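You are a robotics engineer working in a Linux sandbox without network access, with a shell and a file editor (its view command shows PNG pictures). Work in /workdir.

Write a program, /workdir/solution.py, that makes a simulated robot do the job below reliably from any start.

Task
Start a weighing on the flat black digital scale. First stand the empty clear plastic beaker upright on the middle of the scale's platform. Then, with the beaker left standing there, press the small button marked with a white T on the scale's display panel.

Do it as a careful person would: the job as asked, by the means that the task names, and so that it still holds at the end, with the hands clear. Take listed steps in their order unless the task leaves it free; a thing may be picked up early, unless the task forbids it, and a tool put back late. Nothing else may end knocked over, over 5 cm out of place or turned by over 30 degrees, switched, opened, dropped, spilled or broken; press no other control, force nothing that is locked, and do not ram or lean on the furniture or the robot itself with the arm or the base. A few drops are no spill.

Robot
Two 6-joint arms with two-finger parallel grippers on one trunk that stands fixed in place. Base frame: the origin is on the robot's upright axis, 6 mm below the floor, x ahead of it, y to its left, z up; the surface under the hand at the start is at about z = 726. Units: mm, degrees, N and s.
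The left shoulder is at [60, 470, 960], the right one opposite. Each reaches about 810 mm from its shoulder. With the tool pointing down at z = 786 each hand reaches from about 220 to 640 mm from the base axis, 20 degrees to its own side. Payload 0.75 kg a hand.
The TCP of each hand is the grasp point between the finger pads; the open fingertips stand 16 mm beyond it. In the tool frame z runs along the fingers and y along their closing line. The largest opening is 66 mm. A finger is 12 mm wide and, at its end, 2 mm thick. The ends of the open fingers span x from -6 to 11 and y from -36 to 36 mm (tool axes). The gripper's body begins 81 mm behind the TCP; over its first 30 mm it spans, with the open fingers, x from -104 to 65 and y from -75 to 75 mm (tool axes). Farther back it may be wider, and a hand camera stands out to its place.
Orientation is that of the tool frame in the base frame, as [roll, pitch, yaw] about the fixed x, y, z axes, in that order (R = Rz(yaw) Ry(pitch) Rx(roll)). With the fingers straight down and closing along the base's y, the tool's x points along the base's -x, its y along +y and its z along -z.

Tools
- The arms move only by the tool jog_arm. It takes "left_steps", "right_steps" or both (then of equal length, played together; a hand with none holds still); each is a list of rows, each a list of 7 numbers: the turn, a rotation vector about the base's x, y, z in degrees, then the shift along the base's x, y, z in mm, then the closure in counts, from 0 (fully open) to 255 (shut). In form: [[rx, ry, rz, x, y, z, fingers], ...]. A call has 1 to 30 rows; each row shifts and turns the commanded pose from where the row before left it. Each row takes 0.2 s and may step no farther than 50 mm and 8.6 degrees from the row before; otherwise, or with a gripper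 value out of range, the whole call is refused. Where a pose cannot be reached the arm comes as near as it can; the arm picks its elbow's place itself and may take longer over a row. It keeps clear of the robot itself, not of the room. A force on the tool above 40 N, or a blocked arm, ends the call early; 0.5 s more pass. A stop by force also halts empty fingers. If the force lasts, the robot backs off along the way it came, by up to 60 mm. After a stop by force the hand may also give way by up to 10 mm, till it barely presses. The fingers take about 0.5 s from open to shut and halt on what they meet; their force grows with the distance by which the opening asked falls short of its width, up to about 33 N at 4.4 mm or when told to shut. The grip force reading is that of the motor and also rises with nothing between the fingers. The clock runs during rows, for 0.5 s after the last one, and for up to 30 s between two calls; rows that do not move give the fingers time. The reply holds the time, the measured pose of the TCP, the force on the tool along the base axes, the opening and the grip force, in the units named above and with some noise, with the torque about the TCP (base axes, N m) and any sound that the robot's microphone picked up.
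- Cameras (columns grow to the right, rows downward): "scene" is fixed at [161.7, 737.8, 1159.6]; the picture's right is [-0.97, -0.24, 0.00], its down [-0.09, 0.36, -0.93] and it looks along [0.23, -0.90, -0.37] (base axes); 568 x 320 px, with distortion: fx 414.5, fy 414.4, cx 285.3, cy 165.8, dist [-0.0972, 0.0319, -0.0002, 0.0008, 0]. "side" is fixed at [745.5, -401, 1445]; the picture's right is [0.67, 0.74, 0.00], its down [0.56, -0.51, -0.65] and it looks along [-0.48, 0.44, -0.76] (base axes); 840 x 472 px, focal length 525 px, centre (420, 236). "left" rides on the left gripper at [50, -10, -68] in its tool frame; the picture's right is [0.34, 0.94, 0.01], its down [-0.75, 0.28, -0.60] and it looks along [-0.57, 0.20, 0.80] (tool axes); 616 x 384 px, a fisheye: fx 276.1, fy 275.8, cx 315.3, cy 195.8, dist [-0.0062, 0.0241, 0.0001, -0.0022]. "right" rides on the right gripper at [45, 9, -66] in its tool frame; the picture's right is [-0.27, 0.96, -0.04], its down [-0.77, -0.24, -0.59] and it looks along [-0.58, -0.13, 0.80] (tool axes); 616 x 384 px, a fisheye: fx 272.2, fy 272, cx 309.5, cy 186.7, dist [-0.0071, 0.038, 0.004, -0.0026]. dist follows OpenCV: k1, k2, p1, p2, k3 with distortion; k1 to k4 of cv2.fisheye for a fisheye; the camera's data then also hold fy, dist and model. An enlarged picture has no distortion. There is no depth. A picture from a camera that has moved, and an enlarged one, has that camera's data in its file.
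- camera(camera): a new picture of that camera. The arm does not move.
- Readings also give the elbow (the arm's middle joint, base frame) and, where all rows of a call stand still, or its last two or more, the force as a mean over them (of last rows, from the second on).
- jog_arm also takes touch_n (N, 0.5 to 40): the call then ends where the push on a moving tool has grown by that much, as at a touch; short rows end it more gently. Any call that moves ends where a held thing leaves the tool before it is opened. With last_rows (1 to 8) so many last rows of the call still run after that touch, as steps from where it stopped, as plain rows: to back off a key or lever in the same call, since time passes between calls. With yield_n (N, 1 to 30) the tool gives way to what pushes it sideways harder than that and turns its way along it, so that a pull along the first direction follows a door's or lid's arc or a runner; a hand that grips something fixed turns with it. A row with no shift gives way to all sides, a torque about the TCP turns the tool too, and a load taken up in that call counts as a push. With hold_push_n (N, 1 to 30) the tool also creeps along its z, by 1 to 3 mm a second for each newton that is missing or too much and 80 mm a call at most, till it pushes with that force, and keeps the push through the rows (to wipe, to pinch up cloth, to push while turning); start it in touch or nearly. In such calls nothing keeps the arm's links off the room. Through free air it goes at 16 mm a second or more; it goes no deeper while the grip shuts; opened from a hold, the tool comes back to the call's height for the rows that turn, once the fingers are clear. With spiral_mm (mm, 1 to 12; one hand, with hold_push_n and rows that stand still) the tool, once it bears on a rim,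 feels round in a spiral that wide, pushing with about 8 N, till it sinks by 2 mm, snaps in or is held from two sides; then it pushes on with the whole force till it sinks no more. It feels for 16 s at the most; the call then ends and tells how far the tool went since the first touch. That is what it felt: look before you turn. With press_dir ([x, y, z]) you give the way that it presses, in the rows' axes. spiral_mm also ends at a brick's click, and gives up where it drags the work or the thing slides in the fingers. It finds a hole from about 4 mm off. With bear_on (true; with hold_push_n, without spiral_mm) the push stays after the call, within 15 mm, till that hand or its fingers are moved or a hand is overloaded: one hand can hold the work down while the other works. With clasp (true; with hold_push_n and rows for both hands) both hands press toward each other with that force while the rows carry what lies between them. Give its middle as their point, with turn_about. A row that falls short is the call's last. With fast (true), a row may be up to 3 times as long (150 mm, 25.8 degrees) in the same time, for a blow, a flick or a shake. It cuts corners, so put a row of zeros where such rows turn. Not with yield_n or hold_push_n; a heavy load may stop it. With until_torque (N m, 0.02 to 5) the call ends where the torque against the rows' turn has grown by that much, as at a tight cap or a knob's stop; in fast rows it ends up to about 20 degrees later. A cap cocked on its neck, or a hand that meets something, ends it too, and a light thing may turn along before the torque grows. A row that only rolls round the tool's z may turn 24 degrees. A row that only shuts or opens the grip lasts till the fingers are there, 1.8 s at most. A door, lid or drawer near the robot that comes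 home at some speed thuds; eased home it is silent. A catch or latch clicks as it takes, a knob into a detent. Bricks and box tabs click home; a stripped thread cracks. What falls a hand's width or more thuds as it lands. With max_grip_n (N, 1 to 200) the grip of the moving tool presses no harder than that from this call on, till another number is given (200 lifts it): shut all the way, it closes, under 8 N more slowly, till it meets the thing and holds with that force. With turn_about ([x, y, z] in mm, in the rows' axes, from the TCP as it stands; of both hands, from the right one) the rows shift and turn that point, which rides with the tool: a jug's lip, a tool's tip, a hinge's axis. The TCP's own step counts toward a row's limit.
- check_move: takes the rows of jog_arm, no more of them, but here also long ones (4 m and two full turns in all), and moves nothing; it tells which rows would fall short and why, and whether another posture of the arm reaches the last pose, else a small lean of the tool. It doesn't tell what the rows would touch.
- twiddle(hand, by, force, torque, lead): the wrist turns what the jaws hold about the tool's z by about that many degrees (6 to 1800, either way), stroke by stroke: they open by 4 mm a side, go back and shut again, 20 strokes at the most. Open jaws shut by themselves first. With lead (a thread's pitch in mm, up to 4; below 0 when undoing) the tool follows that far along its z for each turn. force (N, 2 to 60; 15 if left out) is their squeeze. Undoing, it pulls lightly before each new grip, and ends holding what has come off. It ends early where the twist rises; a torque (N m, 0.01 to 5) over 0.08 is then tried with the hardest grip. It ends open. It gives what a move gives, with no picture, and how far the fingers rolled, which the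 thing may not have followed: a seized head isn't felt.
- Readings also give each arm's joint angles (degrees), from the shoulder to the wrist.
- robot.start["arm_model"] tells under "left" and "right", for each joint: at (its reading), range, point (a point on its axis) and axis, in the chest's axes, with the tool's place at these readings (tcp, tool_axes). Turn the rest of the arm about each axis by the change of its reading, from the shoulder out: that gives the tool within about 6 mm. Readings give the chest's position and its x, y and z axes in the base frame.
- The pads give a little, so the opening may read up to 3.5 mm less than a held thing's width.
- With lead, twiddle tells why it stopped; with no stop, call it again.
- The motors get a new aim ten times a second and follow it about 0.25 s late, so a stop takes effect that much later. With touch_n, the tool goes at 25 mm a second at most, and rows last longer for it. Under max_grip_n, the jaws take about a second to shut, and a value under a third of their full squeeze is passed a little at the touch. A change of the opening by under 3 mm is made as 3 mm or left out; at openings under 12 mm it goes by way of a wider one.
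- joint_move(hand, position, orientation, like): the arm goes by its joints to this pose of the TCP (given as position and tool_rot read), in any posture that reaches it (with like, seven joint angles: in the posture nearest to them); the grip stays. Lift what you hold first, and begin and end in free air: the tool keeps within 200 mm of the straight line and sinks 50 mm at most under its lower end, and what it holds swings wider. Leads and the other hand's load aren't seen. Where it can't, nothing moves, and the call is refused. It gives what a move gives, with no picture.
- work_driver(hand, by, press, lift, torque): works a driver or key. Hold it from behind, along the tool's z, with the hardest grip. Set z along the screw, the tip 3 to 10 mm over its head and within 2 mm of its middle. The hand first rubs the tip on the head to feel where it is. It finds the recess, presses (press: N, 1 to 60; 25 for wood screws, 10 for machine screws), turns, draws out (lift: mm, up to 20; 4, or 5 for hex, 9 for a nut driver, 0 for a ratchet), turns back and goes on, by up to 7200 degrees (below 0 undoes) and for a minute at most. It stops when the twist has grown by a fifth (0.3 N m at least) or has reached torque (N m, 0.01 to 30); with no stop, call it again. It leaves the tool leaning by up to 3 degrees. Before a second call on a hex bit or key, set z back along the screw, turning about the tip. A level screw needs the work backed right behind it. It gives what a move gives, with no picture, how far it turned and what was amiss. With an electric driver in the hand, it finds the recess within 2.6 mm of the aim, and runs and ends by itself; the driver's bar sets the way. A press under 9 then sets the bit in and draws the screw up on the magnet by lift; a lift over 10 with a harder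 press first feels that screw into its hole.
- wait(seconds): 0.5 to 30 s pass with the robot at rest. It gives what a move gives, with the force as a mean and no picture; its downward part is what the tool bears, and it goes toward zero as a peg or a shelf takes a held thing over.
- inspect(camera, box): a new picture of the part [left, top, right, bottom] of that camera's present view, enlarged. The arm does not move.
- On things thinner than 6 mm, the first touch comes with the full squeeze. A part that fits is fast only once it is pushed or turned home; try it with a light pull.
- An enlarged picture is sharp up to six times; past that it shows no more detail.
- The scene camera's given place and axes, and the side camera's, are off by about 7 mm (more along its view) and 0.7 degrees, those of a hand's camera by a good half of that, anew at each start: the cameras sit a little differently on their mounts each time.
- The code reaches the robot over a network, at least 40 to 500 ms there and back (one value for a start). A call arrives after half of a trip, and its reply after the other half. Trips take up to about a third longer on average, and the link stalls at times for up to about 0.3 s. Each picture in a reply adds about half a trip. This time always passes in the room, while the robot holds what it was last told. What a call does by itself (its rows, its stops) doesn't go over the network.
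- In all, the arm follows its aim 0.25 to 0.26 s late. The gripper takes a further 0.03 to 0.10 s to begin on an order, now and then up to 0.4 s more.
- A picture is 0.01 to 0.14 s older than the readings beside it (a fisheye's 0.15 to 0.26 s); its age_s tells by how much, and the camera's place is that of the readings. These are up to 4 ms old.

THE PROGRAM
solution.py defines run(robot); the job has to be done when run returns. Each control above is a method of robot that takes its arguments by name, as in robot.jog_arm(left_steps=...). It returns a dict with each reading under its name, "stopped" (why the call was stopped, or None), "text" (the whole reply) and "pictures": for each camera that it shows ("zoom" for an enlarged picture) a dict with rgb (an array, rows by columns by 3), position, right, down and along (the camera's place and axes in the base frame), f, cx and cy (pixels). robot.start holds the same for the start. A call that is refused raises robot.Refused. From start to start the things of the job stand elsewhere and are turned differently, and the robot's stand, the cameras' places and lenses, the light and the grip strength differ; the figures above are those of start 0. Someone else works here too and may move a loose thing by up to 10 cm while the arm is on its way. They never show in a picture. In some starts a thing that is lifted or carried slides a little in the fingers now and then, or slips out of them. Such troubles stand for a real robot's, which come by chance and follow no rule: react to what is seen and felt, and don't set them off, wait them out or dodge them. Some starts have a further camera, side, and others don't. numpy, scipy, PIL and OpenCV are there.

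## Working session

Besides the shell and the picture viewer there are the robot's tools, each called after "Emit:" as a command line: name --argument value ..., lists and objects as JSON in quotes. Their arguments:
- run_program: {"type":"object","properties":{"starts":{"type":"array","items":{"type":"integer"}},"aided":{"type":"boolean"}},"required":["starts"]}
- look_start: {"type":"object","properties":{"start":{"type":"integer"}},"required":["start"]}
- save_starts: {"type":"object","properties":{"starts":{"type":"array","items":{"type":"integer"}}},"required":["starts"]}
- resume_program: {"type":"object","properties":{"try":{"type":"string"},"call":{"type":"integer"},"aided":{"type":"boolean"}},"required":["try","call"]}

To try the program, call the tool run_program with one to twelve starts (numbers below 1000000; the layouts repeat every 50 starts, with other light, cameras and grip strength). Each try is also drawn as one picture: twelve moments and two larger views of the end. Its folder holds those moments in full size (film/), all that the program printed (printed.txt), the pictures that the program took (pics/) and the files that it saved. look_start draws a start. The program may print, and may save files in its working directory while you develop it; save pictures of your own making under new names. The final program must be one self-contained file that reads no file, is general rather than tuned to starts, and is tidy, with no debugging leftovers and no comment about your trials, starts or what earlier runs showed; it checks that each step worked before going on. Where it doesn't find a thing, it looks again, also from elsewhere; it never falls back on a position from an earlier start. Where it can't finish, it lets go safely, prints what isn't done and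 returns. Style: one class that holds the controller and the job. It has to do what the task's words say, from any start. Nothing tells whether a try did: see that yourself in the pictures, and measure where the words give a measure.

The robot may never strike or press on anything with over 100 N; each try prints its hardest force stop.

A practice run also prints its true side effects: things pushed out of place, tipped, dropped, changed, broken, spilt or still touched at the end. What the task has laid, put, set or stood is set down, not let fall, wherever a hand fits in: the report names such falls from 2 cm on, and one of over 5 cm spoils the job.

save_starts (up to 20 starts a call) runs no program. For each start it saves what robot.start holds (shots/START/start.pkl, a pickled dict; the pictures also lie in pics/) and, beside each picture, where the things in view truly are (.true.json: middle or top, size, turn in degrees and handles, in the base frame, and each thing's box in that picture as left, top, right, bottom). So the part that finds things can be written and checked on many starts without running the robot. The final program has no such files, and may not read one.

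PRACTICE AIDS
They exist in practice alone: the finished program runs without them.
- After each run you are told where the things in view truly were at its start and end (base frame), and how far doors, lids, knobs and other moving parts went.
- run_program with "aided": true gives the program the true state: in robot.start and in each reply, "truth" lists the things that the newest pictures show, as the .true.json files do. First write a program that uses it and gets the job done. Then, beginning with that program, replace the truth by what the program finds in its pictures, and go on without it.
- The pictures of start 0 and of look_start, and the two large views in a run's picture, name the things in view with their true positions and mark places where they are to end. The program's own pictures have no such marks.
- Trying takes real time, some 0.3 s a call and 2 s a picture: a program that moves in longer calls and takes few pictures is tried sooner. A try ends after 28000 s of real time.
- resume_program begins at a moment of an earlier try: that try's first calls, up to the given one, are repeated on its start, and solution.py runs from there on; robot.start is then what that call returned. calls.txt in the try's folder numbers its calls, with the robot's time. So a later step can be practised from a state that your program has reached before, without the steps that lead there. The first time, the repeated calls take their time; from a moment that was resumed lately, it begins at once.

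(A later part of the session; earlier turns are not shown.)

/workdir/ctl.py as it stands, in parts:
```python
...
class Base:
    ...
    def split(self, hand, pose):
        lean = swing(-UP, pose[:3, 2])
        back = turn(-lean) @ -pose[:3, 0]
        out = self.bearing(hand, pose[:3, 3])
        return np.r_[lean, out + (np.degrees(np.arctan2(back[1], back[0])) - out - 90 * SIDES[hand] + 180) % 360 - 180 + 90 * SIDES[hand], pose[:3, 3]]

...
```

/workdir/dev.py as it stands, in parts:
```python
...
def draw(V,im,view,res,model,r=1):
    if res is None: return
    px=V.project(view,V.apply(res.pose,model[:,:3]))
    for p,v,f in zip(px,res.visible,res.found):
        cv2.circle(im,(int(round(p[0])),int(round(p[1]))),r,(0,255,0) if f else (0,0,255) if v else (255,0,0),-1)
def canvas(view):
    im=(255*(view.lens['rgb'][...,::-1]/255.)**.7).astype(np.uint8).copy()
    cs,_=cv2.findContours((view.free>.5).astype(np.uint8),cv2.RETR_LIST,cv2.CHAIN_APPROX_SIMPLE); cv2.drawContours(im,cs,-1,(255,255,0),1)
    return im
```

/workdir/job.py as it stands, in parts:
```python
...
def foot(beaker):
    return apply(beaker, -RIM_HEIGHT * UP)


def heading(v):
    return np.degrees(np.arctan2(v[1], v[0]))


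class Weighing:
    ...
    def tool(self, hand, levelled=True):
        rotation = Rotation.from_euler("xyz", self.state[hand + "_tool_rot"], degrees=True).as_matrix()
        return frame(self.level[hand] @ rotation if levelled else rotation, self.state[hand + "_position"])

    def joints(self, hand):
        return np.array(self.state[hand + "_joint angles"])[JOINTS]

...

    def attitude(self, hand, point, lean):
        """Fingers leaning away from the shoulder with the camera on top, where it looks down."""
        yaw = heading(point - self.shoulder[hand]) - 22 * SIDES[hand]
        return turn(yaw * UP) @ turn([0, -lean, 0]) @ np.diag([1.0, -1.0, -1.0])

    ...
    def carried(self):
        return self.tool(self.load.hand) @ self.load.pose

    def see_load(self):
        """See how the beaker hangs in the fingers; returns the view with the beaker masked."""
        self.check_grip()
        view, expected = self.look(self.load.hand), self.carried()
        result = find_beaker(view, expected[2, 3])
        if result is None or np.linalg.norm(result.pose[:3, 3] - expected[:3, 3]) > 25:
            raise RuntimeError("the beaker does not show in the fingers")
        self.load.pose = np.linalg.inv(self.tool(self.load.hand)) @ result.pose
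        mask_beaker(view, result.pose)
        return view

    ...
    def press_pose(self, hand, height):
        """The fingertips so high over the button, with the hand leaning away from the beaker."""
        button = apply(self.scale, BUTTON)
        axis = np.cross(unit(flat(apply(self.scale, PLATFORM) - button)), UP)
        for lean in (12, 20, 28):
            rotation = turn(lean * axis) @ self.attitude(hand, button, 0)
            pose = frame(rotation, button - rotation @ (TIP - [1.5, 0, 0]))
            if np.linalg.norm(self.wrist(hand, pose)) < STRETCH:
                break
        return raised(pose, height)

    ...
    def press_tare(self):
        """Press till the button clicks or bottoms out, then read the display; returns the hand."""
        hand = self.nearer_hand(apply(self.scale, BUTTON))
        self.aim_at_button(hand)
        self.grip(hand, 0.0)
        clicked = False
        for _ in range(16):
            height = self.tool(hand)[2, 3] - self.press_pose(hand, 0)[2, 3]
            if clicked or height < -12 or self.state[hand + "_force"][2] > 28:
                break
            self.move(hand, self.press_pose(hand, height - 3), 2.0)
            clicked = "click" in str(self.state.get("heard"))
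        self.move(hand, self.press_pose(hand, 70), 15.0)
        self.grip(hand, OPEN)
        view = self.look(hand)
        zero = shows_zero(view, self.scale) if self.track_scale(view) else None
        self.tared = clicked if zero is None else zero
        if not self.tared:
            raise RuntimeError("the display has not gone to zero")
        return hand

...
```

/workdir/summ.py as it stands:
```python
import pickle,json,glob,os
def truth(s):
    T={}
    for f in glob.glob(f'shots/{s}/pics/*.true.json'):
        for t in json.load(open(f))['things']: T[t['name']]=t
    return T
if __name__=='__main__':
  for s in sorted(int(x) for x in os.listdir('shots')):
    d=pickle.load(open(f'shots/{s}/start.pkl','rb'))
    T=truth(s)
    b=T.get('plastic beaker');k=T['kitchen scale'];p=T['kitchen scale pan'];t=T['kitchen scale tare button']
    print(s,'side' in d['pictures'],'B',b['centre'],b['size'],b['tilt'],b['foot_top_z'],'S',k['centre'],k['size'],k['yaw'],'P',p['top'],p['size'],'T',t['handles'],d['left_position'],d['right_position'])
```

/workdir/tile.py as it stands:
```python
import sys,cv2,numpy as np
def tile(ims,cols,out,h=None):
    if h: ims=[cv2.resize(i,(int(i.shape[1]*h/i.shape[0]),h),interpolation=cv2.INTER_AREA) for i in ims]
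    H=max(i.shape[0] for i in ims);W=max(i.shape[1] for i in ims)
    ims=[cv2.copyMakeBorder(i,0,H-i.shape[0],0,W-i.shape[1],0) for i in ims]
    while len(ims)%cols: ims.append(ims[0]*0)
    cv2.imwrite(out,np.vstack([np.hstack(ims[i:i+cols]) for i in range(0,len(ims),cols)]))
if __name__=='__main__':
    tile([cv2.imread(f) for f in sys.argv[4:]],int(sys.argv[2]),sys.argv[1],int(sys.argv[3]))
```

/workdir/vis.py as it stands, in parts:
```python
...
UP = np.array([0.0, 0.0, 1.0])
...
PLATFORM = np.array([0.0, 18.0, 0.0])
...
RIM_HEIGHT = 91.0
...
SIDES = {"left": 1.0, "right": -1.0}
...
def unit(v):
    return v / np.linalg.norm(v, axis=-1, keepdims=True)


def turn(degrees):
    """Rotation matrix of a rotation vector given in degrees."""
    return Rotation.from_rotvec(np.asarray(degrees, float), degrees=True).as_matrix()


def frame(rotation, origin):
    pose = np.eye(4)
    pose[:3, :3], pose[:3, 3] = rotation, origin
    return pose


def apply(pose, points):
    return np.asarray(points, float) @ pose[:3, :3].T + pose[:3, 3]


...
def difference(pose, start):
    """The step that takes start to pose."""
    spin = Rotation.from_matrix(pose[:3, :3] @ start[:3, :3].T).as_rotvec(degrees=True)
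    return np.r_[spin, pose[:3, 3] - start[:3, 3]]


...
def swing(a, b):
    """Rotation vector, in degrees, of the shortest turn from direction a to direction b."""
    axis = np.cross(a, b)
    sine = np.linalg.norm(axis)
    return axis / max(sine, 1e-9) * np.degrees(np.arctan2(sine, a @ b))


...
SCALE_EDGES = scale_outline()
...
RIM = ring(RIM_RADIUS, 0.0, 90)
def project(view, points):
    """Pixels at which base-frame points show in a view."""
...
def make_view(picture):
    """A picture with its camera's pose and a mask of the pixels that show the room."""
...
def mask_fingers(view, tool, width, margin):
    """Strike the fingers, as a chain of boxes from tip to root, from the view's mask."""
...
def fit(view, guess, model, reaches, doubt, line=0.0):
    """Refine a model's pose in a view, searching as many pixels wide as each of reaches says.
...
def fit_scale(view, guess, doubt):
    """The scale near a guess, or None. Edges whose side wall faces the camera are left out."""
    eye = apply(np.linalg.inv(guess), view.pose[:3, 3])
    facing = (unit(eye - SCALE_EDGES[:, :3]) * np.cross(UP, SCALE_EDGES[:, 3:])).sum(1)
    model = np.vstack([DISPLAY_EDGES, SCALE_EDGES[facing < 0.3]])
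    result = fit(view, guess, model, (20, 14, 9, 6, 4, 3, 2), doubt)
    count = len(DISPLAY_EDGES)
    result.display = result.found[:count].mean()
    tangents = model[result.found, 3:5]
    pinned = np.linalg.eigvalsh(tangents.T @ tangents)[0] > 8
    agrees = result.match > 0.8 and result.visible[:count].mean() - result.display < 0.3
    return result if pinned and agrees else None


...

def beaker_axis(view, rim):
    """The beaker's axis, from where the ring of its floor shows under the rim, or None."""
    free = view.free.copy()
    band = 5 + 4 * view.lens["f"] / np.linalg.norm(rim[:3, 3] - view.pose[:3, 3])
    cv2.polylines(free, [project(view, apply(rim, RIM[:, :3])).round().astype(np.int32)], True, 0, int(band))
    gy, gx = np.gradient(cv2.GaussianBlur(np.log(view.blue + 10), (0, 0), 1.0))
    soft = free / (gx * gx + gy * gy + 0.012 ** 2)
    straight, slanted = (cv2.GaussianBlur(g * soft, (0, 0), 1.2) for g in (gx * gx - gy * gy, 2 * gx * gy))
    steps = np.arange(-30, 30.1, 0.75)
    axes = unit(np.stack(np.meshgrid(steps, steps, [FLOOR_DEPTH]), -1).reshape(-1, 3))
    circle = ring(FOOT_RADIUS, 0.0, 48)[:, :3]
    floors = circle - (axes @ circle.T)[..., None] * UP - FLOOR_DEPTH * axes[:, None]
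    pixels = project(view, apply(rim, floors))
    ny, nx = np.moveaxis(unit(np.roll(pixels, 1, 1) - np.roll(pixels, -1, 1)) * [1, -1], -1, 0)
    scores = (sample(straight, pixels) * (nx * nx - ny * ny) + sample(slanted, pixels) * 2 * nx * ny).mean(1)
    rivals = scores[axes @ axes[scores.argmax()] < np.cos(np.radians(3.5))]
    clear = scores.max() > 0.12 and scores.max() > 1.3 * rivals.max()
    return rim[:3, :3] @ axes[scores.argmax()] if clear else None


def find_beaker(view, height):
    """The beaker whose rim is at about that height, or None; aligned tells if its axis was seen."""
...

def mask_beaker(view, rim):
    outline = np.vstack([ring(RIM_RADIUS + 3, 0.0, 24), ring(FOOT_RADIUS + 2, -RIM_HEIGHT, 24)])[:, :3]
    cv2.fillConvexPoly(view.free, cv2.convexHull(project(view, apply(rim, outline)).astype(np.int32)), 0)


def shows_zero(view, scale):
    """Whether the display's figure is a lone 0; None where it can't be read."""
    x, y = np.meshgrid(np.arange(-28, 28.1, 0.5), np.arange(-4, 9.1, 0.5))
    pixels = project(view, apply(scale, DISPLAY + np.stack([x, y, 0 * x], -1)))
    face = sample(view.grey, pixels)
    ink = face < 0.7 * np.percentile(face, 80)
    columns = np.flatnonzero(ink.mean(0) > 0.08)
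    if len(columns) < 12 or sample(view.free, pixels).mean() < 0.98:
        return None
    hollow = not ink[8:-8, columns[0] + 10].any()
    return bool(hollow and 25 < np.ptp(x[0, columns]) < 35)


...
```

```bash
cd /workdir && cat wrap.py; ls runs; grep -v '^    ' runs/007_start0/printed.txt | cut -c1-200
```

```text
class Dev(Weighing):
    def __init__(self, robot):
        super().__init__(robot); self.log=[]; self.truth={}; self.note(robot.start); self.tag=''
        np.set_printoptions(precision=1,suppress=True,linewidth=200)
        for name in 'overview pick_up lift see_load carry set_down release beaker_stands aim_at_button press_tare plan handover_spot grip track_scale search stand_up'.split():
            if hasattr(self,name): self.wrap(name)
    def note(self,r):
        for t in r.get('truth',[]): self.truth[t['name']]=t
    def tr(self):
        b=self.truth.get('plastic beaker'); p=self.truth.get('kitchen scale pan')
        return '' if not(b and p) else f"| B {b['centre']} {b['tilt']} {b['foot_top_z'][0]} P {p['top']}".replace('.0','')
    def wrap(self,name):
        f=getattr(self,name)
        def g(*a,**k):
            self.tag=name; r=f(*a,**k); x=''
            if name in('plan','handover_spot','track_scale'): x=r
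            if name in('overview','track_scale'): x=f'{x} goal {apply(self.scale,PLATFORM)} lev {[Rotation.from_matrix(l).as_rotvec(degrees=True)[:2].round(1).tolist() for l in self.level.values()]}'
            if name=='beaker_stands': x=f'{r} {apply(np.linalg.inv(self.scale), self.beaker[:3, 3]) - PLATFORM - RIM_HEIGHT * UP}'
            if self.load: x=f"{x} foot {foot(self.carried())} tilt {swing(UP,self.carried()[:3,2])[:2]} inhand {self.load.pose[:3,3]} w {self.state[self.load.hand+'_width']} {self.state[self.load.hand+'_grasp_force']}"
            print(self.state['time'],name,x,self.tr()); return r
        setattr(self,name,g)
    def jog(self,hand,steps,**o):
        try: super().jog(hand,steps,**o)
        finally: self.note(self.state)
    def move(self,hand,target,stride):
        super().move(hand,target,stride)
        print('    .',hand[0],self.tool(hand)[:3,3],difference(self.tool(hand),target),'F',self.state[hand+'_force'],self.joints(hand)[3:],self.state.get('heard',''),self.tr())
    def look(self,hand,picture=None):
        if picture is None:
            r=self.robot.camera(camera=hand); self.note(r); picture=r['pictures'][hand]
        v=super().look(hand,picture)
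        self.log.append(dict(tag=self.tag,time=self.state['time'],hand=hand,picture=picture,pose=v.pose.copy(),tool=self.tool(hand),width=self.state[hand+'_width'],truth=dict(self.truth),scale=self.scale,beaker=self.beaker,counter=self.counter))
        print('    look',len(self.log)-1,hand,'%.2f'%self.mount_seen[hand])
        return v


def run(robot):
    import pickle
    j=Dev(robot)
    try: j.run()
    finally: pickle.dump(j.log,open('log.pkl','wb'))
003_start0
004_start2
005_start1
006_start1
006_start2
006_start3
007_start0
007_start1
007_start3
8.2 plan ('left', 35.0, False) | B [471, 189, 772] 0 726 P [502, -124, 744]
12.5 search  | B [471, 189, 772] 0 726 P [502, -124, 744]
12.5 overview  goal [ 507.8 -123.6  738.8] lev [[-1.8, -0.2], [-1.4, -1.5]] | B [471, 189, 772] 0 726 P [502, -124, 744]
12.5 handover_spot [341.9  16.  720.8] | B [471, 189, 772] 0 726 P [502, -124, 744]
12.5 plan ('left', 35.0, False) | B [471, 189, 772] 0 726 P [502, -124, 744]
25.4 grip  | B [472, 193, 774] 3 725 P [502, -124, 744]
25.4 pick_up  foot [469.9 185.3 724.7] tilt [-0. -0.] inhand [  8.8 -27.5  -3.5] w 7.3 18.4 | B [472, 193, 774] 3 725 P [502, -124, 744]
26.8 lift  foot [469.5 185.5 756.6] tilt [0.2 0.2] inhand [  8.8 -27.5  -3.5] w 6.9 18.9 | B [471, 192, 806] 3 758 P [502, -124, 744]
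26.8 see_load  foot [472.6 190.  759.1] tilt [ 0.1 -3. ] inhand [  5.8 -28.4  -8.3] w 6.9 18.9 | B [471, 192, 806] 3 758 P [502, -124, 744]
Setback: stopped in row 12 (left hand): the held thing left the tool; the commanded pose is now the measured one
Setback: the beaker is not between the fingers
32.5 grip  | B [373, 45, 772] 0 726 P [502, -124, 744]
34.1 release  | B [373, 45, 772] 0 726 P [502, -124, 744]
34.1 plan ('right', 35.0, True) | B [373, 45, 772] 0 726 P [502, -124, 744]
39.5 search  | B [373, 45, 772] 0 726 P [502, -124, 744]
39.5 overview  goal [ 507.7 -122.3  746.3] lev [[-0.9, 0.3], [-2.8, -1.6]] | B [373, 45, 772] 0 726 P [502, -124, 744]
39.5 handover_spot [341.9  16.  728.3] | B [373, 45, 772] 0 726 P [502, -124, 744]
39.5 plan ('right', 35.0, True) | B [373, 45, 772] 0 726 P [502, -124, 744]
57.3 grip  | B [371, 47, 773] 1 726 P [502, -124, 744]
57.3 pick_up  foot [375.4  42.4 729.9] tilt [ 0. -0.] inhand [ 3.1 31.8 -1.8] w 5.0 19.5 | B [371, 47, 773] 1 726 P [502, -124, 744]
59.5 lift  foot [376.1  44.1 770.9] tilt [0.1 0.1] inhand [ 3.1 31.8 -1.8] w 5.0 19.1 | B [371, 50, 812] 3 763 P [502, -124, 744]
59.5 see_load  foot [370.9  50.1 769.5] tilt [2.5 2.4] inhand [ 3.7 29.9  0.6] w 5.0 19.1 | B [371, 50, 812] 3 763 P [502, -124, 744]
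64.7 carry  foot [ 508.5 -123.6  770.4] tilt [-0.1 -0.6] inhand [ 3.7 29.9  0.6] w 3.6 17.8 | B [510, -114, 812] 7 760 P [502, -124, 744]
64.7 see_load  foot [ 515.1 -112.3  769.8] tilt [ 7.1 -4.4] inhand [ 3.  30.4  2. ] w 3.6 17.8 | B [509, -115, 811] 7 760 P [502, -124, 744]
64.7 track_scale False goal [ 507.7 -122.3  746.3] lev [[-0.9, 0.3], [-2.0, -1.3]] foot [ 515.1 -112.3  769.8] tilt [ 7.1 -4.4] inhand [ 3.  30.4  2. ] w 3.6 17.8 | B [509, -115, 811] 7 760 P [502, -1
Setback: the scale does not show under the beaker
66.6 lift  foot [ 513.9 -113.5  769.7] tilt [ 6.9 -3.9] inhand [ 3.  30.4  2. ] w 3.6 18.1 | B [509, -115, 812] 7 760 P [502, -124, 744]
70.7 carry  foot [375.2  39.6 771.8] tilt [0.8 1. ] inhand [ 3.  30.4  2. ] w 3.3 18.8 | B [377, 45, 814] 5 764 P [502, -124, 744]
72.9 carry  foot [374.8  42.8 735.7] tilt [1.5 0.2] inhand [ 3.  30.4  2. ] w 3.3 19.1 | B [375, 48, 778] 6 728 P [502, -124, 744]
76.3 grip  | B [388, 46, 772] 0 726 P [502, -124, 744]
77.9 release  | B [388, 46, 772] 0 726 P [502, -124, 744]
77.9 set_down  | B [388, 46, 772] 0 726 P [502, -124, 744]
77.9 plan ('right', 35.0, True) | B [388, 46, 772] 0 726 P [502, -124, 744]
81.3 search  | B [388, 46, 772] 0 726 P [502, -124, 744]
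81.3 overview  goal [ 507.8 -126.7  747.5] lev [[-0.9, 0.3], [-2.5, -1.7]] | B [388, 46, 772] 0 726 P [502, -124, 744]
81.3 handover_spot [341.9  12.  729.5] | B [388, 46, 772] 0 726 P [502, -124, 744]
81.3 plan ('right', 35.0, True) | B [388, 46, 772] 0 726 P [502, -124, 744]
94.2 grip  | B [388, 45, 773] 0 726 P [502, -124, 744]
94.2 pick_up  foot [390.6  43.1 729.1] tilt [0. 0.] inhand [ 3.7 29.8 -1.8] w 5.9 25.8 | B [388, 45, 773] 0 726 P [502, -124, 744]
95.9 lift  foot [390.7  44.2 764.8] tilt [-0.4  0.3] inhand [ 3.7 29.8 -1.8] w 5.9 19.6 | B [389, 47, 808] 1 761 P [502, -124, 744]
95.9 see_load  foot [390.6  45.9 765.2] tilt [0.7 0.4] inhand [ 3.8 29.8 -2.3] w 5.9 19.6 | B [389, 47, 808] 1 761 P [502, -124, 744]
102.6 carry  foot [ 507.2 -126.7  769.6] tilt [-0.1  0.2] inhand [ 3.8 29.8 -2.3] w 5.9 20.6 | B [505, -124, 812] 2 765 P [502, -124, 744]
102.6 see_load  foot [ 506.6 -125.9  769.9] tilt [0.5 0.5] inhand [ 3.8 29.8 -2.6] w 5.9 20.6 | B [505, -124, 812] 2 765 P [502, -124, 744]
102.6 track_scale False goal [ 507.8 -126.7  747.5] lev [[-0.9, 0.3], [-1.9, -1.5]] foot [ 506.6 -125.9  769.9] tilt [0.5 0.5] inhand [ 3.8 29.8 -2.6] w 5.9 20.6 | B [505, -124, 812] 2 765 P [502, -12
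Setback: the scale does not show under the beaker
104.5 lift  foot [ 505.5 -125.4  769.4] tilt [0.3 0.5] inhand [ 3.8 29.8 -2.6] w 5.9 20.3 | B [504, -123, 811] 2 764 P [502, -124, 744]
108.2 carry  foot [392.4  42.7 772. ] tilt [-0.5  0.9] inhand [ 3.8 29.8 -2.6] w 5.9 19.6 | B [392, 44, 814] 1 767 P [502, -124, 744]
109.4 carry  foot [390.6  44.4 735.6] tilt [-0.1  0.2] inhand [ 3.8 29.8 -2.6] w 5.9 19.8 | B [389, 46, 778] 1 731 P [502, -124, 744]
112.8 grip  | B [391, 47, 772] 0 726 P [502, -124, 744]
114.4 release  | B [391, 47, 772] 0 726 P [502, -124, 744]
114.4 set_down  | B [391, 47, 772] 0 726 P [502, -124, 744]
114.4 plan ('right', 35.0, True) | B [391, 47, 772] 0 726 P [502, -124, 744]
118.2 search  | B [391, 47, 772] 0 726 P [502, -124, 744]
118.2 overview  goal [ 505.5 -124.6  747. ] lev [[-0.9, 0.3], [-2.5, -1.9]] | B [391, 47, 772] 0 726 P [502, -124, 744]
118.2 handover_spot [341.9  16.  729. ] | B [391, 47, 772] 0 726 P [502, -124, 744]
118.2 plan ('right', 35.0, True) | B [391, 47, 772] 0 726 P [502, -124, 744]
130.6 grip  | B [390, 46, 773] 2 726 P [502, -124, 744]
130.6 pick_up  foot [393.   44.7 728.4] tilt [0. 0.] inhand [ 5.4 30.5 -2.1] w 6.3 25.7 | B [390, 46, 773] 2 726 P [502, -124, 744]
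132.2 lift  foot [392.   44.3 764.3] tilt [-0.6  0.5] inhand [ 5.4 30.5 -2.1] w 4.6 19.3 | B [397, 58, 808] 13 756 P [502, -124, 744]
132.2 see_load  foot [373.3  61.6 759.7] tilt [11.3 13.6] inhand [-0.3 32.4  4.7] w 4.6 19.3 | B [396, 58, 808] 12 754 P [502, -124, 744]
139.0 carry  foot [ 505.4 -125.9  767.4] tilt [8.1 4.4] inhand [-0.3 32.4  4.7] w 3.6 17.6 | B [520, -130, 817] 12 763 P [502, -124, 744]
139.0 see_load  foot [ 530.7 -131.2  776. ] tilt [  1.7 -12.3] inhand [ 6.9 30.1 -0.3] w 3.6 17.6 | B [520, -130, 817] 12 762 P [502, -124, 744]
139.0 track_scale True goal [ 503.9 -126.6  746.1] lev [[-0.9, 0.3], [-2.5, -1.4]] foot [ 530.7 -131.2  776. ] tilt [  1.7 -12.3] inhand [ 6.9 30.1 -0.3] w 3.6 17.6 | B [520, -130, 817] 12 762 P [502,
140.8 carry  foot [ 503.5 -126.6  767.8] tilt [ 3.  -2.9] inhand [ 6.9 30.1 -0.3] w 3.6 17.9 | B [500, -127, 809] 3 761 P [502, -124, 744]
140.8 see_load  foot [ 504.2 -127.2  767.6] tilt [ 2.8 -3.3] inhand [ 6.7 30.4 -0.2] w 3.6 17.9 | B [500, -127, 809] 3 761 P [502, -124, 744]
140.8 track_scale True goal [ 502.3 -126.7  746.5] lev [[-0.9, 0.3], [-2.5, -1.4]] foot [ 504.2 -127.2  767.6] tilt [ 2.8 -3.3] inhand [ 6.7 30.4 -0.2] w 3.6 17.9 | B [500, -127, 809] 3 761 P [502, -1
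142.3 carry  foot [ 502.5 -126.8  755.4] tilt [ 3.  -2.5] inhand [ 6.7 30.4 -0.2] w 3.6 17.6 | B [499, -127, 797] 3 749 P [502, -124, 744]
146.7 grip  | B [500, -124, 791] 0 744 P [502, -124, 744]
148.3 release  | B [499, -126, 790] 0 744 P [502, -124, 744]
148.3 set_down  | B [499, -126, 790] 0 744 P [502, -124, 744]
149.6 search  | B [499, -126, 790] 0 744 P [502, -124, 744]
149.6 overview  goal [ 506.1 -126.   750. ] lev [[-0.9, 0.3], [-2.7, -1.6]] | B [499, -126, 790] 0 744 P [502, -124, 744]
149.6 beaker_stands True [ 2.8 -4.9  3.6] | B [499, -126, 790] 0 744 P [502, -124, 744]
153.6 track_scale True goal [ 504.3 -131.6  744.7] lev [[-0.9, 0.3], [-2.7, -1.6]] | B [499, -126, 790] 0 744 P [502, -124, 744]
157.8 track_scale True goal [ 507.5 -130.9  746. ] lev [[-0.9, 0.3], [-2.7, -1.6]] | B [499, -126, 790] 0 744 P [502, -124, 744]
159.4 track_scale True goal [ 507.1 -131.6  743.2] lev [[-0.9, 0.3], [-2.7, -1.6]] | B [499, -126, 790] 0 744 P [502, -124, 744]
159.4 aim_at_button  | B [499, -126, 790] 0 744 P [502, -124, 744]
162.8 grip  | B [499, -126, 790] 0 744 P [502, -124, 744]
171.1 grip  | B [499, -126, 790] 0 744 P [502, -124, 744]
171.1 track_scale True goal [ 506.3 -130.1  744.7] lev [[-0.9, 0.3], [-2.7, -1.6]] | B [499, -126, 790] 0 744 P [502, -124, 744]
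171.1 press_tare  | B [499, -126, 790] 0 744 P [502, -124, 744]
174.8 search  | B [499, -126, 790] 0 744 P [502, -124, 744]
174.8 overview  goal [ 508.1 -125.1  747.4] lev [[-0.9, 0.3], [-3.2, -2.1]] | B [499, -126, 790] 0 744 P [502, -124, 744]
174.8 beaker_stands True [ 2.6 -5.1  3.7] | B [499, -126, 790] 0 744 P [502, -124, 744]
Done: the beaker stands on the scale and the scale is tared.
```

```bash
cd /workdir && cat dev.py; grep -v '^    ' runs/007_start3/printed.txt | cut -c1-170; grep -n 'look\|track_scale' runs/007_start0/printed.txt | cut -c1-60
```

```text
import pickle,numpy as np,cv2,sys
from tile import tile
from summ import truth
np.set_printoptions(precision=2,suppress=True,linewidth=170)
def start(s): return pickle.load(open(f'shots/{s}/start.pkl','rb'))
def draw(V,im,view,res,model,r=1):
    if res is None: return
    px=V.project(view,V.apply(res.pose,model[:,:3]))
    for p,v,f in zip(px,res.visible,res.found):
        cv2.circle(im,(int(round(p[0])),int(round(p[1]))),r,(0,255,0) if f else (0,0,255) if v else (255,0,0),-1)
def canvas(view):
    im=(255*(view.lens['rgb'][...,::-1]/255.)**.7).astype(np.uint8).copy()
    cs,_=cv2.findContours((view.free>.5).astype(np.uint8),cv2.RETR_LIST,cv2.CHAIN_APPROX_SIMPLE); cv2.drawContours(im,cs,-1,(255,255,0),1)
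    return im
8.2 plan ('left', 35.0, True) | B [468, 249, 769] 0 723 P [525, -49, 741]
13.1 search  | B [468, 249, 769] 0 723 P [525, -49, 741]
13.1 overview  goal [527.2 -50.2 734.7] lev [[-2.5, 0.7], [-1.3, 0.7]] | B [468, 249, 769] 0 723 P [525, -49, 741]
13.1 handover_spot [342.   -0.2 716.7] | B [468, 249, 769] 0 723 P [525, -49, 741]
13.1 plan ('left', 35.0, False) | B [468, 249, 769] 0 723 P [525, -49, 741]
13.1 plan ('left', 35.0, False) | B [468, 249, 769] 0 723 P [525, -49, 741]
17.0 search  | B [468, 249, 769] 0 723 P [525, -49, 741]
17.0 overview  goal [527.7 -50.5 734.6] lev [[-2.9, 0.6], [-1.3, 0.7]] | B [468, 249, 769] 0 723 P [525, -49, 741]
17.0 handover_spot [342.   -0.2 716.6] | B [468, 249, 769] 0 723 P [525, -49, 741]
17.0 plan ('left', 35.0, False) | B [468, 249, 769] 0 723 P [525, -49, 741]
34.5 grip  | B [468, 252, 770] 2 722 P [525, -49, 741]
34.5 pick_up  foot [464.3 242.9 723.2] tilt [-0.  0.] inhand [  5.5 -28.1  -3. ] w 5.8 20.0 | B [468, 252, 770] 2 722 P [525, -49, 741]
36.5 lift  foot [463.9 240.6 754.5] tilt [-0.4  0.3] inhand [  5.5 -28.1  -3. ] w 3.8 19.9 | B [473, 241, 801] 11 749 P [525, -49, 741]
36.5 see_load  foot [473.7 228.8 754. ] tilt [-8.2 -4.4] inhand [  5.3 -30.2  -1.1] w 3.8 19.9 | B [473, 241, 801] 11 749 P [525, -49, 741]
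42.1 carry  foot [344.1   1.  755. ] tilt [-1.2  0.3] inhand [  5.3 -30.2  -1.1] w 3.8 19.6 | B [346, 0, 802] 3 754 P [525, -49, 741]
42.1 see_load  foot [344.6   0.5 754.7] tilt [-1.3 -0.1] inhand [  5.4 -29.9  -0.6] w 3.8 19.6 | B [346, 0, 802] 3 754 P [525, -49, 741]
44.3 carry  foot [342.2  -0.6 731.4] tilt [-0.4 -0.3] inhand [  5.4 -29.9  -0.6] w 3.8 19.6 | B [343, -2, 779] 2 732 P [525, -49, 741]
50.5 grip  | B [343, -4, 769] 0 723 P [525, -49, 741]
52.2 release  | B [343, -4, 769] 0 723 P [525, -49, 741]
52.2 set_down  | B [343, -4, 769] 0 723 P [525, -49, 741]
52.2 plan ('right', 35.0, True) | B [343, -4, 769] 0 723 P [525, -49, 741]
59.9 search  | B [343, -4, 769] 0 723 P [525, -49, 741]
59.9 overview  goal [529.8 -45.8 740.7] lev [[-0.6, 1.0], [0.2, 2.5]] | B [343, -4, 769] 0 723 P [525, -49, 741]
59.9 handover_spot [342.   -0.2 722.7] | B [343, -4, 769] 0 723 P [525, -49, 741]
59.9 plan ('right', 35.0, True) | B [343, -4, 769] 0 723 P [525, -49, 741]
75.7 grip  | B [341, -1, 769] 1 723 P [525, -49, 741]
75.7 pick_up  foot [342.   -3.4 724.4] tilt [ 0. -0.] inhand [ 2.9 30.6 -2.9] w 5.8 20.3 | B [341, -1, 769] 1 723 P [525, -49, 741]
78.2 lift  foot [341.   -4.3 762.3] tilt [-0.3  0. ] inhand [ 2.9 30.6 -2.9] w 5.5 19.3 | B [340, -3, 806] 1 759 P [525, -49, 741]
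78.2 see_load  foot [338.1   0.1 762.4] tilt [1.4 1.1] inhand [ 4.2 29.1 -2.1] w 5.5 19.3 | B [340, -3, 806] 1 759 P [525, -49, 741]
84.8 carry  foot [529.7 -45.6 760.3] tilt [0.1 0.4] inhand [ 4.2 29.1 -2.1] w 5.2 18.5 | B [532, -47, 802] 2 754 P [525, -49, 741]
84.8 see_load  foot [530.8 -41.8 759.9] tilt [ 2.5 -0. ] inhand [ 4.  29.4 -1.5] w 5.2 18.5 | B [532, -47, 802] 2 754 P [525, -49, 741]
84.8 track_scale True goal [522.4 -47.7 743. ] lev [[-0.6, 1.0], [-0.2, 4.5]] foot [530.8 -41.8 759.9] tilt [ 2.5 -0. ] inhand [ 4.  29.4 -1.5] w 5.2 18.5 | B [532, -47, 
86.8 carry  foot [521.1 -47.4 763. ] tilt [0.1 0.4] inhand [ 4.  29.4 -1.5] w 5.2 18.8 | B [523, -51, 805] 0 759 P [525, -49, 741]
86.8 see_load  foot [520.9 -47.6 763.4] tilt [0.1 0.2] inhand [ 3.9 29.  -2.1] w 5.2 18.8 | B [523, -52, 805] 1 759 P [525, -49, 741]
86.8 track_scale True goal [521.9 -46.8 742.7] lev [[-0.6, 1.0], [-0.2, 4.5]] foot [520.9 -47.6 763.4] tilt [0.1 0.2] inhand [ 3.9 29.  -2.1] w 5.2 18.8 | B [523, -52, 80
89.8 carry  foot [519.7 -46.6 747.9] tilt [-0.2  0. ] inhand [ 3.9 29.  -2.1] w 5.2 18.4 | B [522, -50, 790] 1 743 P [525, -49, 741]
94.8 grip  | B [527, -48, 787] 0 741 P [525, -49, 741]
96.5 release  | B [526, -49, 787] 0 741 P [525, -49, 741]
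96.5 set_down  | B [526, -49, 787] 0 741 P [525, -49, 741]
97.9 search  | B [526, -49, 787] 0 741 P [525, -49, 741]
97.9 overview  goal [526.8 -45.5 740.8] lev [[-0.6, 1.0], [0.3, 2.8]] | B [526, -49, 787] 0 741 P [525, -49, 741]
97.9 beaker_stands True [ 0.1 -0.9  4.4] | B [526, -49, 787] 0 741 P [525, -49, 741]
102.3 track_scale True goal [521.  -35.5 739.8] lev [[-0.6, 1.0], [0.3, 2.8]] | B [526, -49, 787] 0 741 P [525, -49, 741]
108.2 track_scale True goal [522.  -35.7 740. ] lev [[-0.6, 1.0], [0.3, 2.8]] | B [526, -49, 787] 0 741 P [525, -49, 741]
111.2 track_scale True goal [522.  -36.  740.6] lev [[-0.6, 1.0], [0.3, 2.8]] | B [526, -49, 787] 0 741 P [525, -49, 741]
111.2 aim_at_button  | B [526, -49, 787] 0 741 P [525, -49, 741]
114.9 grip  | B [526, -49, 787] 0 741 P [525, -49, 741]
123.8 grip  | B [526, -49, 787] 0 741 P [525, -49, 741]
123.8 track_scale True goal [521.7 -35.5 739.5] lev [[-0.6, 1.0], [0.3, 2.8]] | B [526, -49, 787] 0 741 P [525, -49, 741]
123.8 press_tare  | B [526, -49, 787] 0 741 P [525, -49, 741]
128.0 search  | B [526, -49, 787] 0 741 P [525, -49, 741]
128.0 overview  goal [529.8 -45.2 742.7] lev [[-0.6, 1.0], [0.1, 2.6]] | B [526, -49, 787] 0 741 P [525, -49, 741]
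128.0 beaker_stands True [ 0.  -1.5  4.9] | B [526, -49, 787] 0 741 P [525, -49, 741]
Done: the beaker stands on the scale and the scale is tared.
1:    look 0 left 1.00
2:    look 1 right 0.71
4:    look 2 right 1.00
7:    look 3 left 1.00
13:    look 4 left 1.00
16:    look 5 left 1.00
18:    look 6 left 1.00
23:    look 7 left 1.00
33:    look 8 right 1.00
39:    look 9 right 1.00
44:    look 10 right 1.00
48:    look 11 right 1.00
54:    look 12 right 1.00
59:    look 13 right 1.00
61:64.7 track_scale False goal [ 507.7 -122.3  746.3] lev [[
79:    look 14 right 1.00
85:    look 15 right 1.00
88:    look 16 right 1.00
90:    look 17 right 1.00
95:    look 18 right 1.00
102:    look 19 right 1.00
104:102.6 track_scale False goal [ 507.8 -126.7  747.5] lev 
121:    look 20 right 1.00
127:    look 21 right 1.00
129:    look 22 right 1.00
131:    look 23 right 1.00
136:    look 24 right 1.00
143:    look 25 right 1.00
145:139.0 track_scale True goal [ 503.9 -126.6  746.1] lev [
148:    look 26 right 1.00
150:140.8 track_scale True goal [ 502.3 -126.7  746.5] lev [
161:    look 27 right 1.00
166:    look 28 right 1.00
167:153.6 track_scale True goal [ 504.3 -131.6  744.7] lev [
171:    look 29 right 1.00
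172:157.8 track_scale True goal [ 507.5 -130.9  746. ] lev [
174:    look 30 right 1.00
175:159.4 track_scale True goal [ 507.1 -131.6  743.2] lev [
185:    look 31 right 1.00
186:171.1 track_scale True goal [ 506.3 -130.1  744.7] lev [
190:    look 32 right 1.00
```

View /workdir/runs/007_start0/film.png

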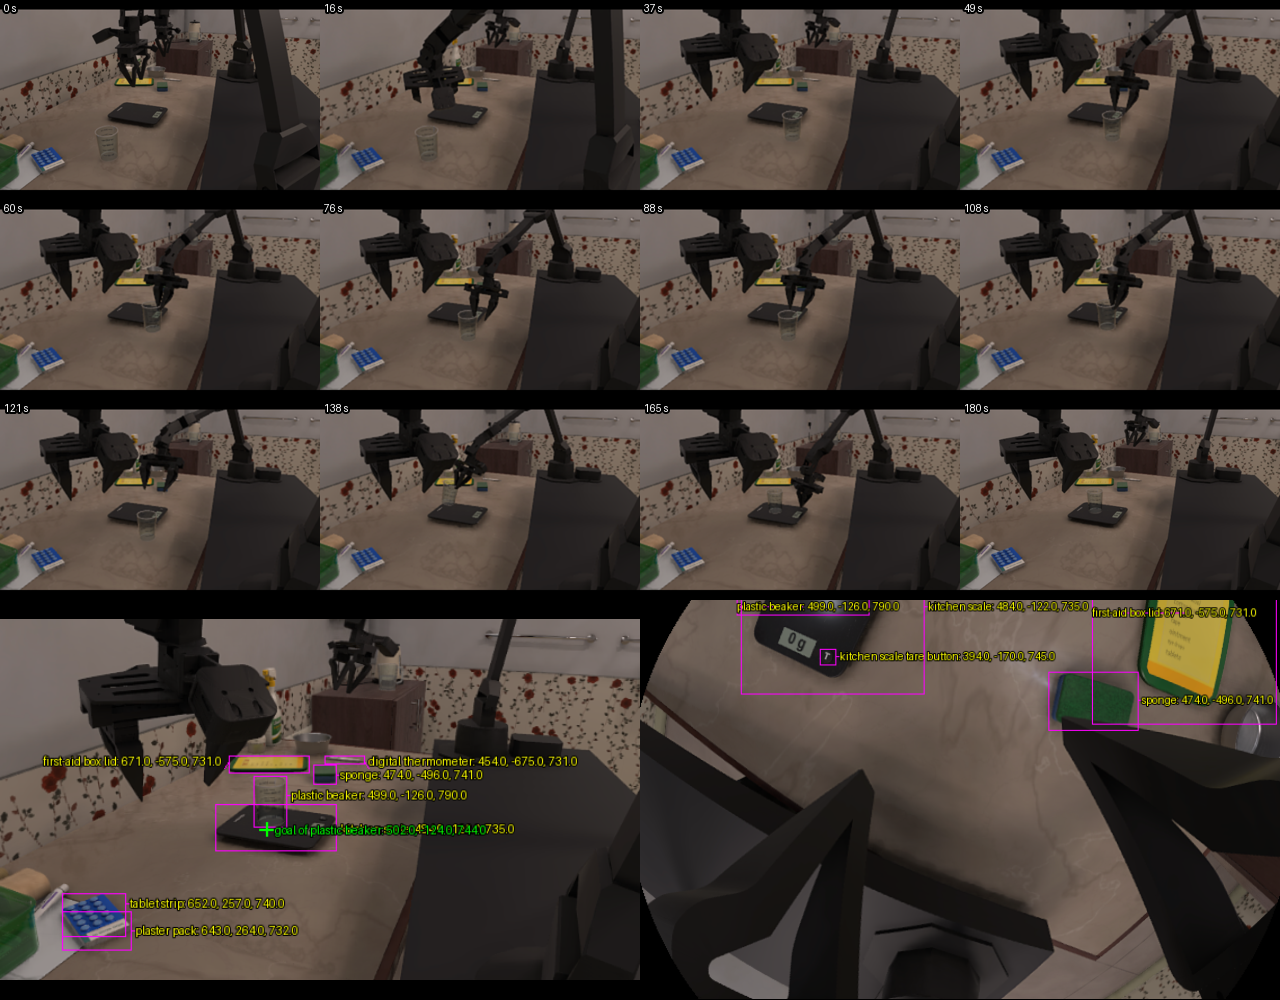

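```bash
cd /workdir && cat > rl.py <<'E'
import pickle,numpy as np,cv2,sys,importlib
from dev import *
import vis as V
def load(run): return pickle.load(open(f'runs/{run}/log.pkl','rb'))
def view(e):
    v=V.make_view(e['picture']); v.pose=e['pose'].copy(); V.mask_fingers(v,e['tool'],e['width'],4); return v
E
cat > t1.py <<'E'
from rl import *
L=load('007_start0'); fs=[]
for i in (13,19,25,26):
    e=L[i]; v=view(e)
    b=V.find_beaker(v,e['tool'][2,3]); V.mask_beaker(v,b.pose)
    sc=e['scale']; yaw=np.degrees(np.arctan2(sc[1,0],sc[0,0])); guess=V.frame(V.turn(yaw*V.UP),sc[:3,3])
    eye = V.apply(np.linalg.inv(guess), v.pose[:3, 3])
    facing = (V.unit(eye - V.SCALE_EDGES[:, :3]) * np.cross(V.UP, V.SCALE_EDGES[:, 3:])).sum(1)
    model = np.vstack([V.DISPLAY_EDGES, V.SCALE_EDGES[facing < 0.3]])
    r=V.fit(v,guess,model,(20, 14, 9, 6, 4, 3, 2),V.TRACKED)
    t=model[r.found,3:5]; n=len(V.DISPLAY_EDGES)
    print(i,r.match,r.seen,np.linalg.eigvalsh(t.T@t),r.visible[:n].mean(),r.found[:n].mean(),V.apply(r.pose,V.PLATFORM))
    im=canvas(v); draw(V,im,v,r,model); cv2.imwrite(f'/tmp/a{i}.png',im); fs.append(f'/tmp/a{i}.png')
import os; os.system('python3 tile.py /tmp/o.png 2 384 '+' '.join(fs))
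E
python3 t1.py
```

```text
13 1.0 0.20588235294117646 [ 2.68 32.32] 0.0 0.0 [ 501.07 -128.57  746.17]
19 1.0 0.28823529411764703 [ 7. 42.] 0.0 0.0 [ 503.85 -126.15  746.9 ]
25 1.0 0.2823529411764706 [ 9. 39.] 0.0 0.0 [ 503.88 -126.59  746.14]
26 0.9772727272727273 0.2529411764705882 [ 9.83 33.17] 0.09523809523809523 0.09523809523809523 [ 502.28 -126.68  746.52]
```

View /tmp/o.png

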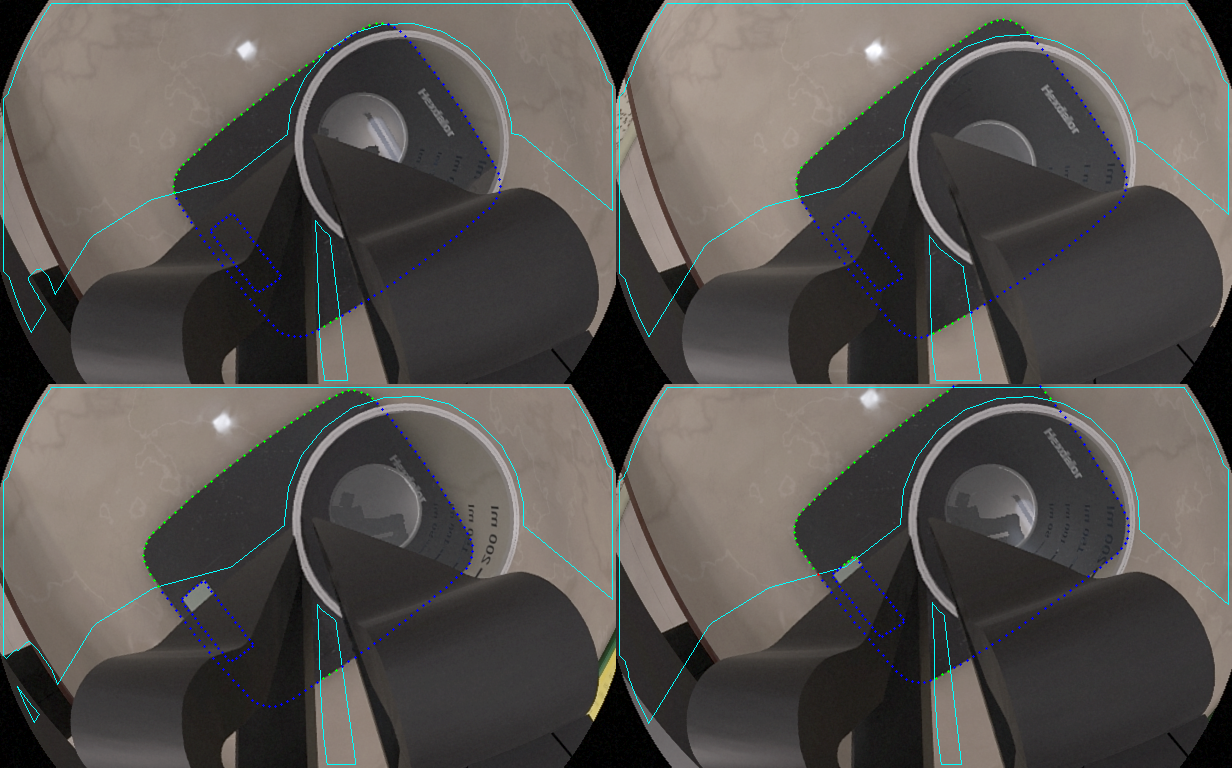

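```bash
cd /workdir && for s in 0 1 3; do echo == $s; awk '/aim_at_button/{f=1} f{print} /press_tare/{f=0}' runs/007_start$s/printed.txt | cut -d'|' -f1 | cut -c1-150; done
```

```text
== 0
159.4 aim_at_button  
162.8 grip  
    . r [ 391.4 -172.9  772.1] [ 0.1 -0.2 -0.1  0.1  0.3  0.8] F [4.1, 2.7, 6.3] [ -3.7  30.4 162.3]  
    . r [ 390.9 -173.1  769.3] [ 0.  -0.1  0.1 -0.4  0.1  0.2] F [-9.6, -8.5, 5.1] [ -3.7  30.1 162.1]  
    . r [ 391.2 -173.2  766.5] [ 0.  -0.1  0.1 -0.1 -0.   0.2] F [-10.9, -10.2, 6.1] [ -3.7  29.7 162.1]  
    . r [ 393.  -172.8  763.8] [ 0.5 -0.1 -0.3  1.7  0.4  0.3] F [-10.2, -8.1, 5.4] [ -3.1  29.1 161.9]  
    . r [ 393.3 -172.6  761.4] [ 0.4 -0.2 -0.2  2.   0.6  0.6] F [-2.3, -2.8, 7.7] [ -3.4  28.8 162. ] click 
    . r [ 393.7 -170.3  829. ] [-0.4  0.  -0.   2.4  2.9 -2.8] F [-1.7, -2.1, -10.5] [ -3.1  40.  161.4]  
171.1 grip  
    look 31 right 1.00
171.1 track_scale True goal [ 506.3 -130.1  744.7] lev [[-0.9, 0.3], [-2.7, -1.6]] 
171.1 press_tare  
== 1
62.5 aim_at_button  
66.2 grip  
    . r [ 370.8 -234.6  757.1] [-0.2  0.3  0.3 -0.9 -0.8 -0.9] F [2.6, 3.9, 2.2] [ -1.1  20.  158.6]  
    . r [ 370.4 -234.6  753.1] [-0.1  0.4  0.2 -1.3 -0.8 -1. ] F [5.9, 2.8, 6.0] [ -0.8  19.3 158.4]  
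    . r [ 371.2 -234.5  750.5] [-0.   0.1 -0.2 -0.5 -0.7  0.4] F [-7.3, -6.2, 7.9] [ -1.8  18.6 159.8]  
    . r [ 371.8 -233.9  748.6] [-0.   0.1 -0.1  0.1 -0.1  1.1] F [-10.7, -9.5, 11.6] [ -1.7  18.3 159.6] click 
    . r [ 372.9 -232.3  816.9] [ 0.   0.  -0.2  1.2  1.5 -3.7] F [-1.5, -2.9, -10.5] [ -1.   30.1 159.1]  
74.1 grip  
    look 13 right 1.00
74.1 track_scale True goal [ 465.5 -153.9  733.2] lev [[0.0, 0.0], [0.2, 1.4]] 
74.1 press_tare  
== 3
111.2 aim_at_button  
114.9 grip  
    . r [404.5 -78.1 765.5] [-0.5 -0.  -0.4 -1.  -3.5 -2.4] F [2.9, 3.2, 3.8] [-14.5  42.1 171.7]  
    . r [403.5 -76.5 761.7] [ 0.   0.2  0.  -2.  -1.9 -0.8] F [-8.5, -10.9, 5.3] [-13.9  41.3 171. ]  
    . r [406.8 -72.2 760. ] [ 0.4 -0.2 -0.1  1.3  2.4  1.3] F [-9.1, -13.0, 5.6] [-14.1  41.  171.4]  
    . r [406.8 -72.1 758.9] [ 0.5 -0.4  0.4  1.3  2.5  1.9] F [3.4, 4.5, 5.7] [-14.2  40.6 171. ] click 
    . r [406.9 -71.4 825.2] [-0.1  0.   0.3  1.4  3.2 -5. ] F [-0.5, -0.2, -9.3] [-12.2  50.  168.2]  
123.8 grip  
    look 21 right 1.00
123.8 track_scale True goal [521.7 -35.5 739.5] lev [[-0.6, 1.0], [0.3, 2.8]] 
123.8 press_tare  
```

```bash
cd /workdir && python3 - <<'E'
import re
v=open('vis.py').read()
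old=v[v.index('def beaker_axis(view, rim):'):v.index('    gy, gx = np.gradient(cv2.GaussianBlur(np.log(view.blue + 10), (0, 0), 1.0))')]
new='''def without_rim(view, rim):
    """The view's mask less the rim, the one part of the beaker that can't be seen through."""
    band = 5 + 4 * view.lens["f"] / np.linalg.norm(rim[:3, 3] - view.pose[:3, 3])
    circle = project(view, apply(rim, RIM[:, :3])).round().astype(np.int32)
    return cv2.polylines(view.free.copy(), [circle], True, 0, int(band))


def beaker_axis(view, rim):
    """The beaker's axis, from where the ring of its floor shows under the rim, or None."""
'''
v=v.replace(old,new).replace("    soft = free / (gx * gx + gy * gy + 0.012 ** 2)","    soft = without_rim(view, rim) / (gx * gx + gy * gy + 0.012 ** 2)")
old=v[v.index('def mask_beaker(view, rim):'):v.index('def shows_zero(')]
v=v.replace(old,'')
v=v.replace("np.linalg.eigvalsh(tangents.T @ tangents)[0] > 8","np.linalg.eigvalsh(tangents.T @ tangents)[0] > 6")
open('vis.py','w').write(v)
j=open('job.py').read()
j=j.replace("mask_beaker(view, result.pose)","view.free = without_rim(view, result.pose)").replace("returns the view with the beaker masked.","returns the view with its rim masked.")
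j=j.replace('''    def attitude(self, hand, point, lean):
        """Fingers leaning away from the shoulder with the camera on top, where it looks down."""
        yaw = heading(point - self.shoulder[hand]) - 22 * SIDES[hand]''','''    def attitude(self, hand, point, lean, skew=22.0):
        """Fingers leaning away from the shoulder with the camera on top, where it looks down.

        The skew keeps the wrist's roll off its stop.
        """
        yaw = heading(point - self.shoulder[hand]) - skew * SIDES[hand]''')
j=j.replace("self.attitude(hand, button, 0)","self.attitude(hand, button, 0, 36)")
j=j.replace('''            if clicked or height < -12 or self.state[hand + "_force"][2] > 28:
                break
            self.move(hand, self.press_pose(hand, height - 3), 2.0)
            clicked = "click" in str(self.state.get("heard"))
''','''            if height < -12 or self.state[hand + "_force"][2] > 28:
                break
            self.move(hand, self.press_pose(hand, height - 3), 2.0)
            if clicked:
                break
            clicked = "click" in str(self.state.get("heard"))
''').replace("Press till the button clicks or bottoms out, then","Press one step past the button's click, or till it bottoms out, then")
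open('job.py','w').write(j)
E
cat > wrap.py <<'E'


class Dev(Weighing):
    def __init__(self, robot):
        super().__init__(robot); self.log=[]; self.truth={}; self.note(robot.start); self.tag=''
        self.out=open('log.txt','w')
        np.set_printoptions(precision=1,suppress=True,linewidth=200)
        for name in 'overview pick_up lift see_load carry set_down release beaker_stands aim_at_button press_tare plan handover_spot grip track_scale search stand_up'.split():
            if hasattr(self,name): self.wrap(name)
    def say(self,*a): print(*a,file=self.out,flush=True)
    def note(self,r):
        for t in r.get('truth',[]): self.truth[t['name']]=t
    def tr(self):
        b=self.truth.get('plastic beaker'); p=self.truth.get('kitchen scale pan')
        return '' if not(b and p) else f"| B {b['centre']} {b['tilt']} {b['foot_top_z'][0]} P {p['top']}".replace('.0','')
    def wrap(self,name):
        f=getattr(self,name)
        def g(*a,**k):
            self.tag=name; x=''
            try: r=f(*a,**k)
            except Exception as e:
                self.say(self.state['time'],name,'RAISED',e,self.tr()); raise
            if name in('plan','handover_spot','track_scale'): x=r
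            if name in('overview','track_scale'): x=f'{x} goal {apply(self.scale,PLATFORM)} lev {[Rotation.from_matrix(l).as_rotvec(degrees=True)[:2].round(1).tolist() for l in self.level.values()]}'
            if name=='beaker_stands': x=f'{r} {apply(np.linalg.inv(self.scale), self.beaker[:3, 3]) - PLATFORM - RIM_HEIGHT * UP}'
            if self.load: x=f"{x} foot {foot(self.carried())} tilt {swing(UP,self.carried()[:3,2])[:2]} inhand {self.load.pose[:3,3]} w {self.state[self.load.hand+'_width']} {self.state[self.load.hand+'_grasp_force']}"
            self.say(self.state['time'],name,x,self.tr()); return r
        setattr(self,name,g)
    def jog(self,hand,steps,**o):
        try: super().jog(hand,steps,**o)
        finally: self.note(self.state)
    def move(self,hand,target,stride):
        super().move(hand,target,stride)
        self.say('    .',hand[0],self.tool(hand)[:3,3],difference(self.tool(hand),target),'F',self.state[hand+'_force'],self.joints(hand)[3:],self.state.get('heard',''),self.tr())
    def look(self,hand,picture=None):
        if picture is None:
            r=self.robot.camera(camera=hand); self.note(r); picture=r['pictures'][hand]
        v=super().look(hand,picture)
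        self.log.append(dict(tag=self.tag,time=self.state['time'],hand=hand,picture=picture,pose=v.pose.copy(),tool=self.tool(hand),width=self.state[hand+'_width'],truth=dict(self.truth),scale=self.scale,beaker=self.beaker,counter=self.counter))
        self.say('    look',len(self.log)-1,hand,'%.2f'%self.mount_seen[hand])
        return v


def run(robot):
    import pickle
    j=Dev(robot)
    try: j.run()
    finally: pickle.dump(j.log,open('log.pkl','wb'))
E
sed -i 's/V.mask_beaker(v,b.pose)/v.free=V.without_rim(v,b.pose)/' t1.py && python3 t1.py && cat vis.py job.py wrap.py > solution.py && python3 -c "import solution"
```

```text
13 1.0 0.31176470588235294 [16.2 36.8] 0.0 0.0 [ 501.07 -128.51  746.07]
19 1.0 0.35294117647058826 [18. 42.] 0.0 0.0 [ 503.92 -126.13  746.92]
25 1.0 0.3764705882352941 [25. 39.] 0.0 0.0 [ 503.9  -126.52  746.07]
26 1.0 0.3176470588235294 [20.68 33.32] 0.09523809523809523 0.09523809523809523 [ 502.36 -126.67  746.65]
```

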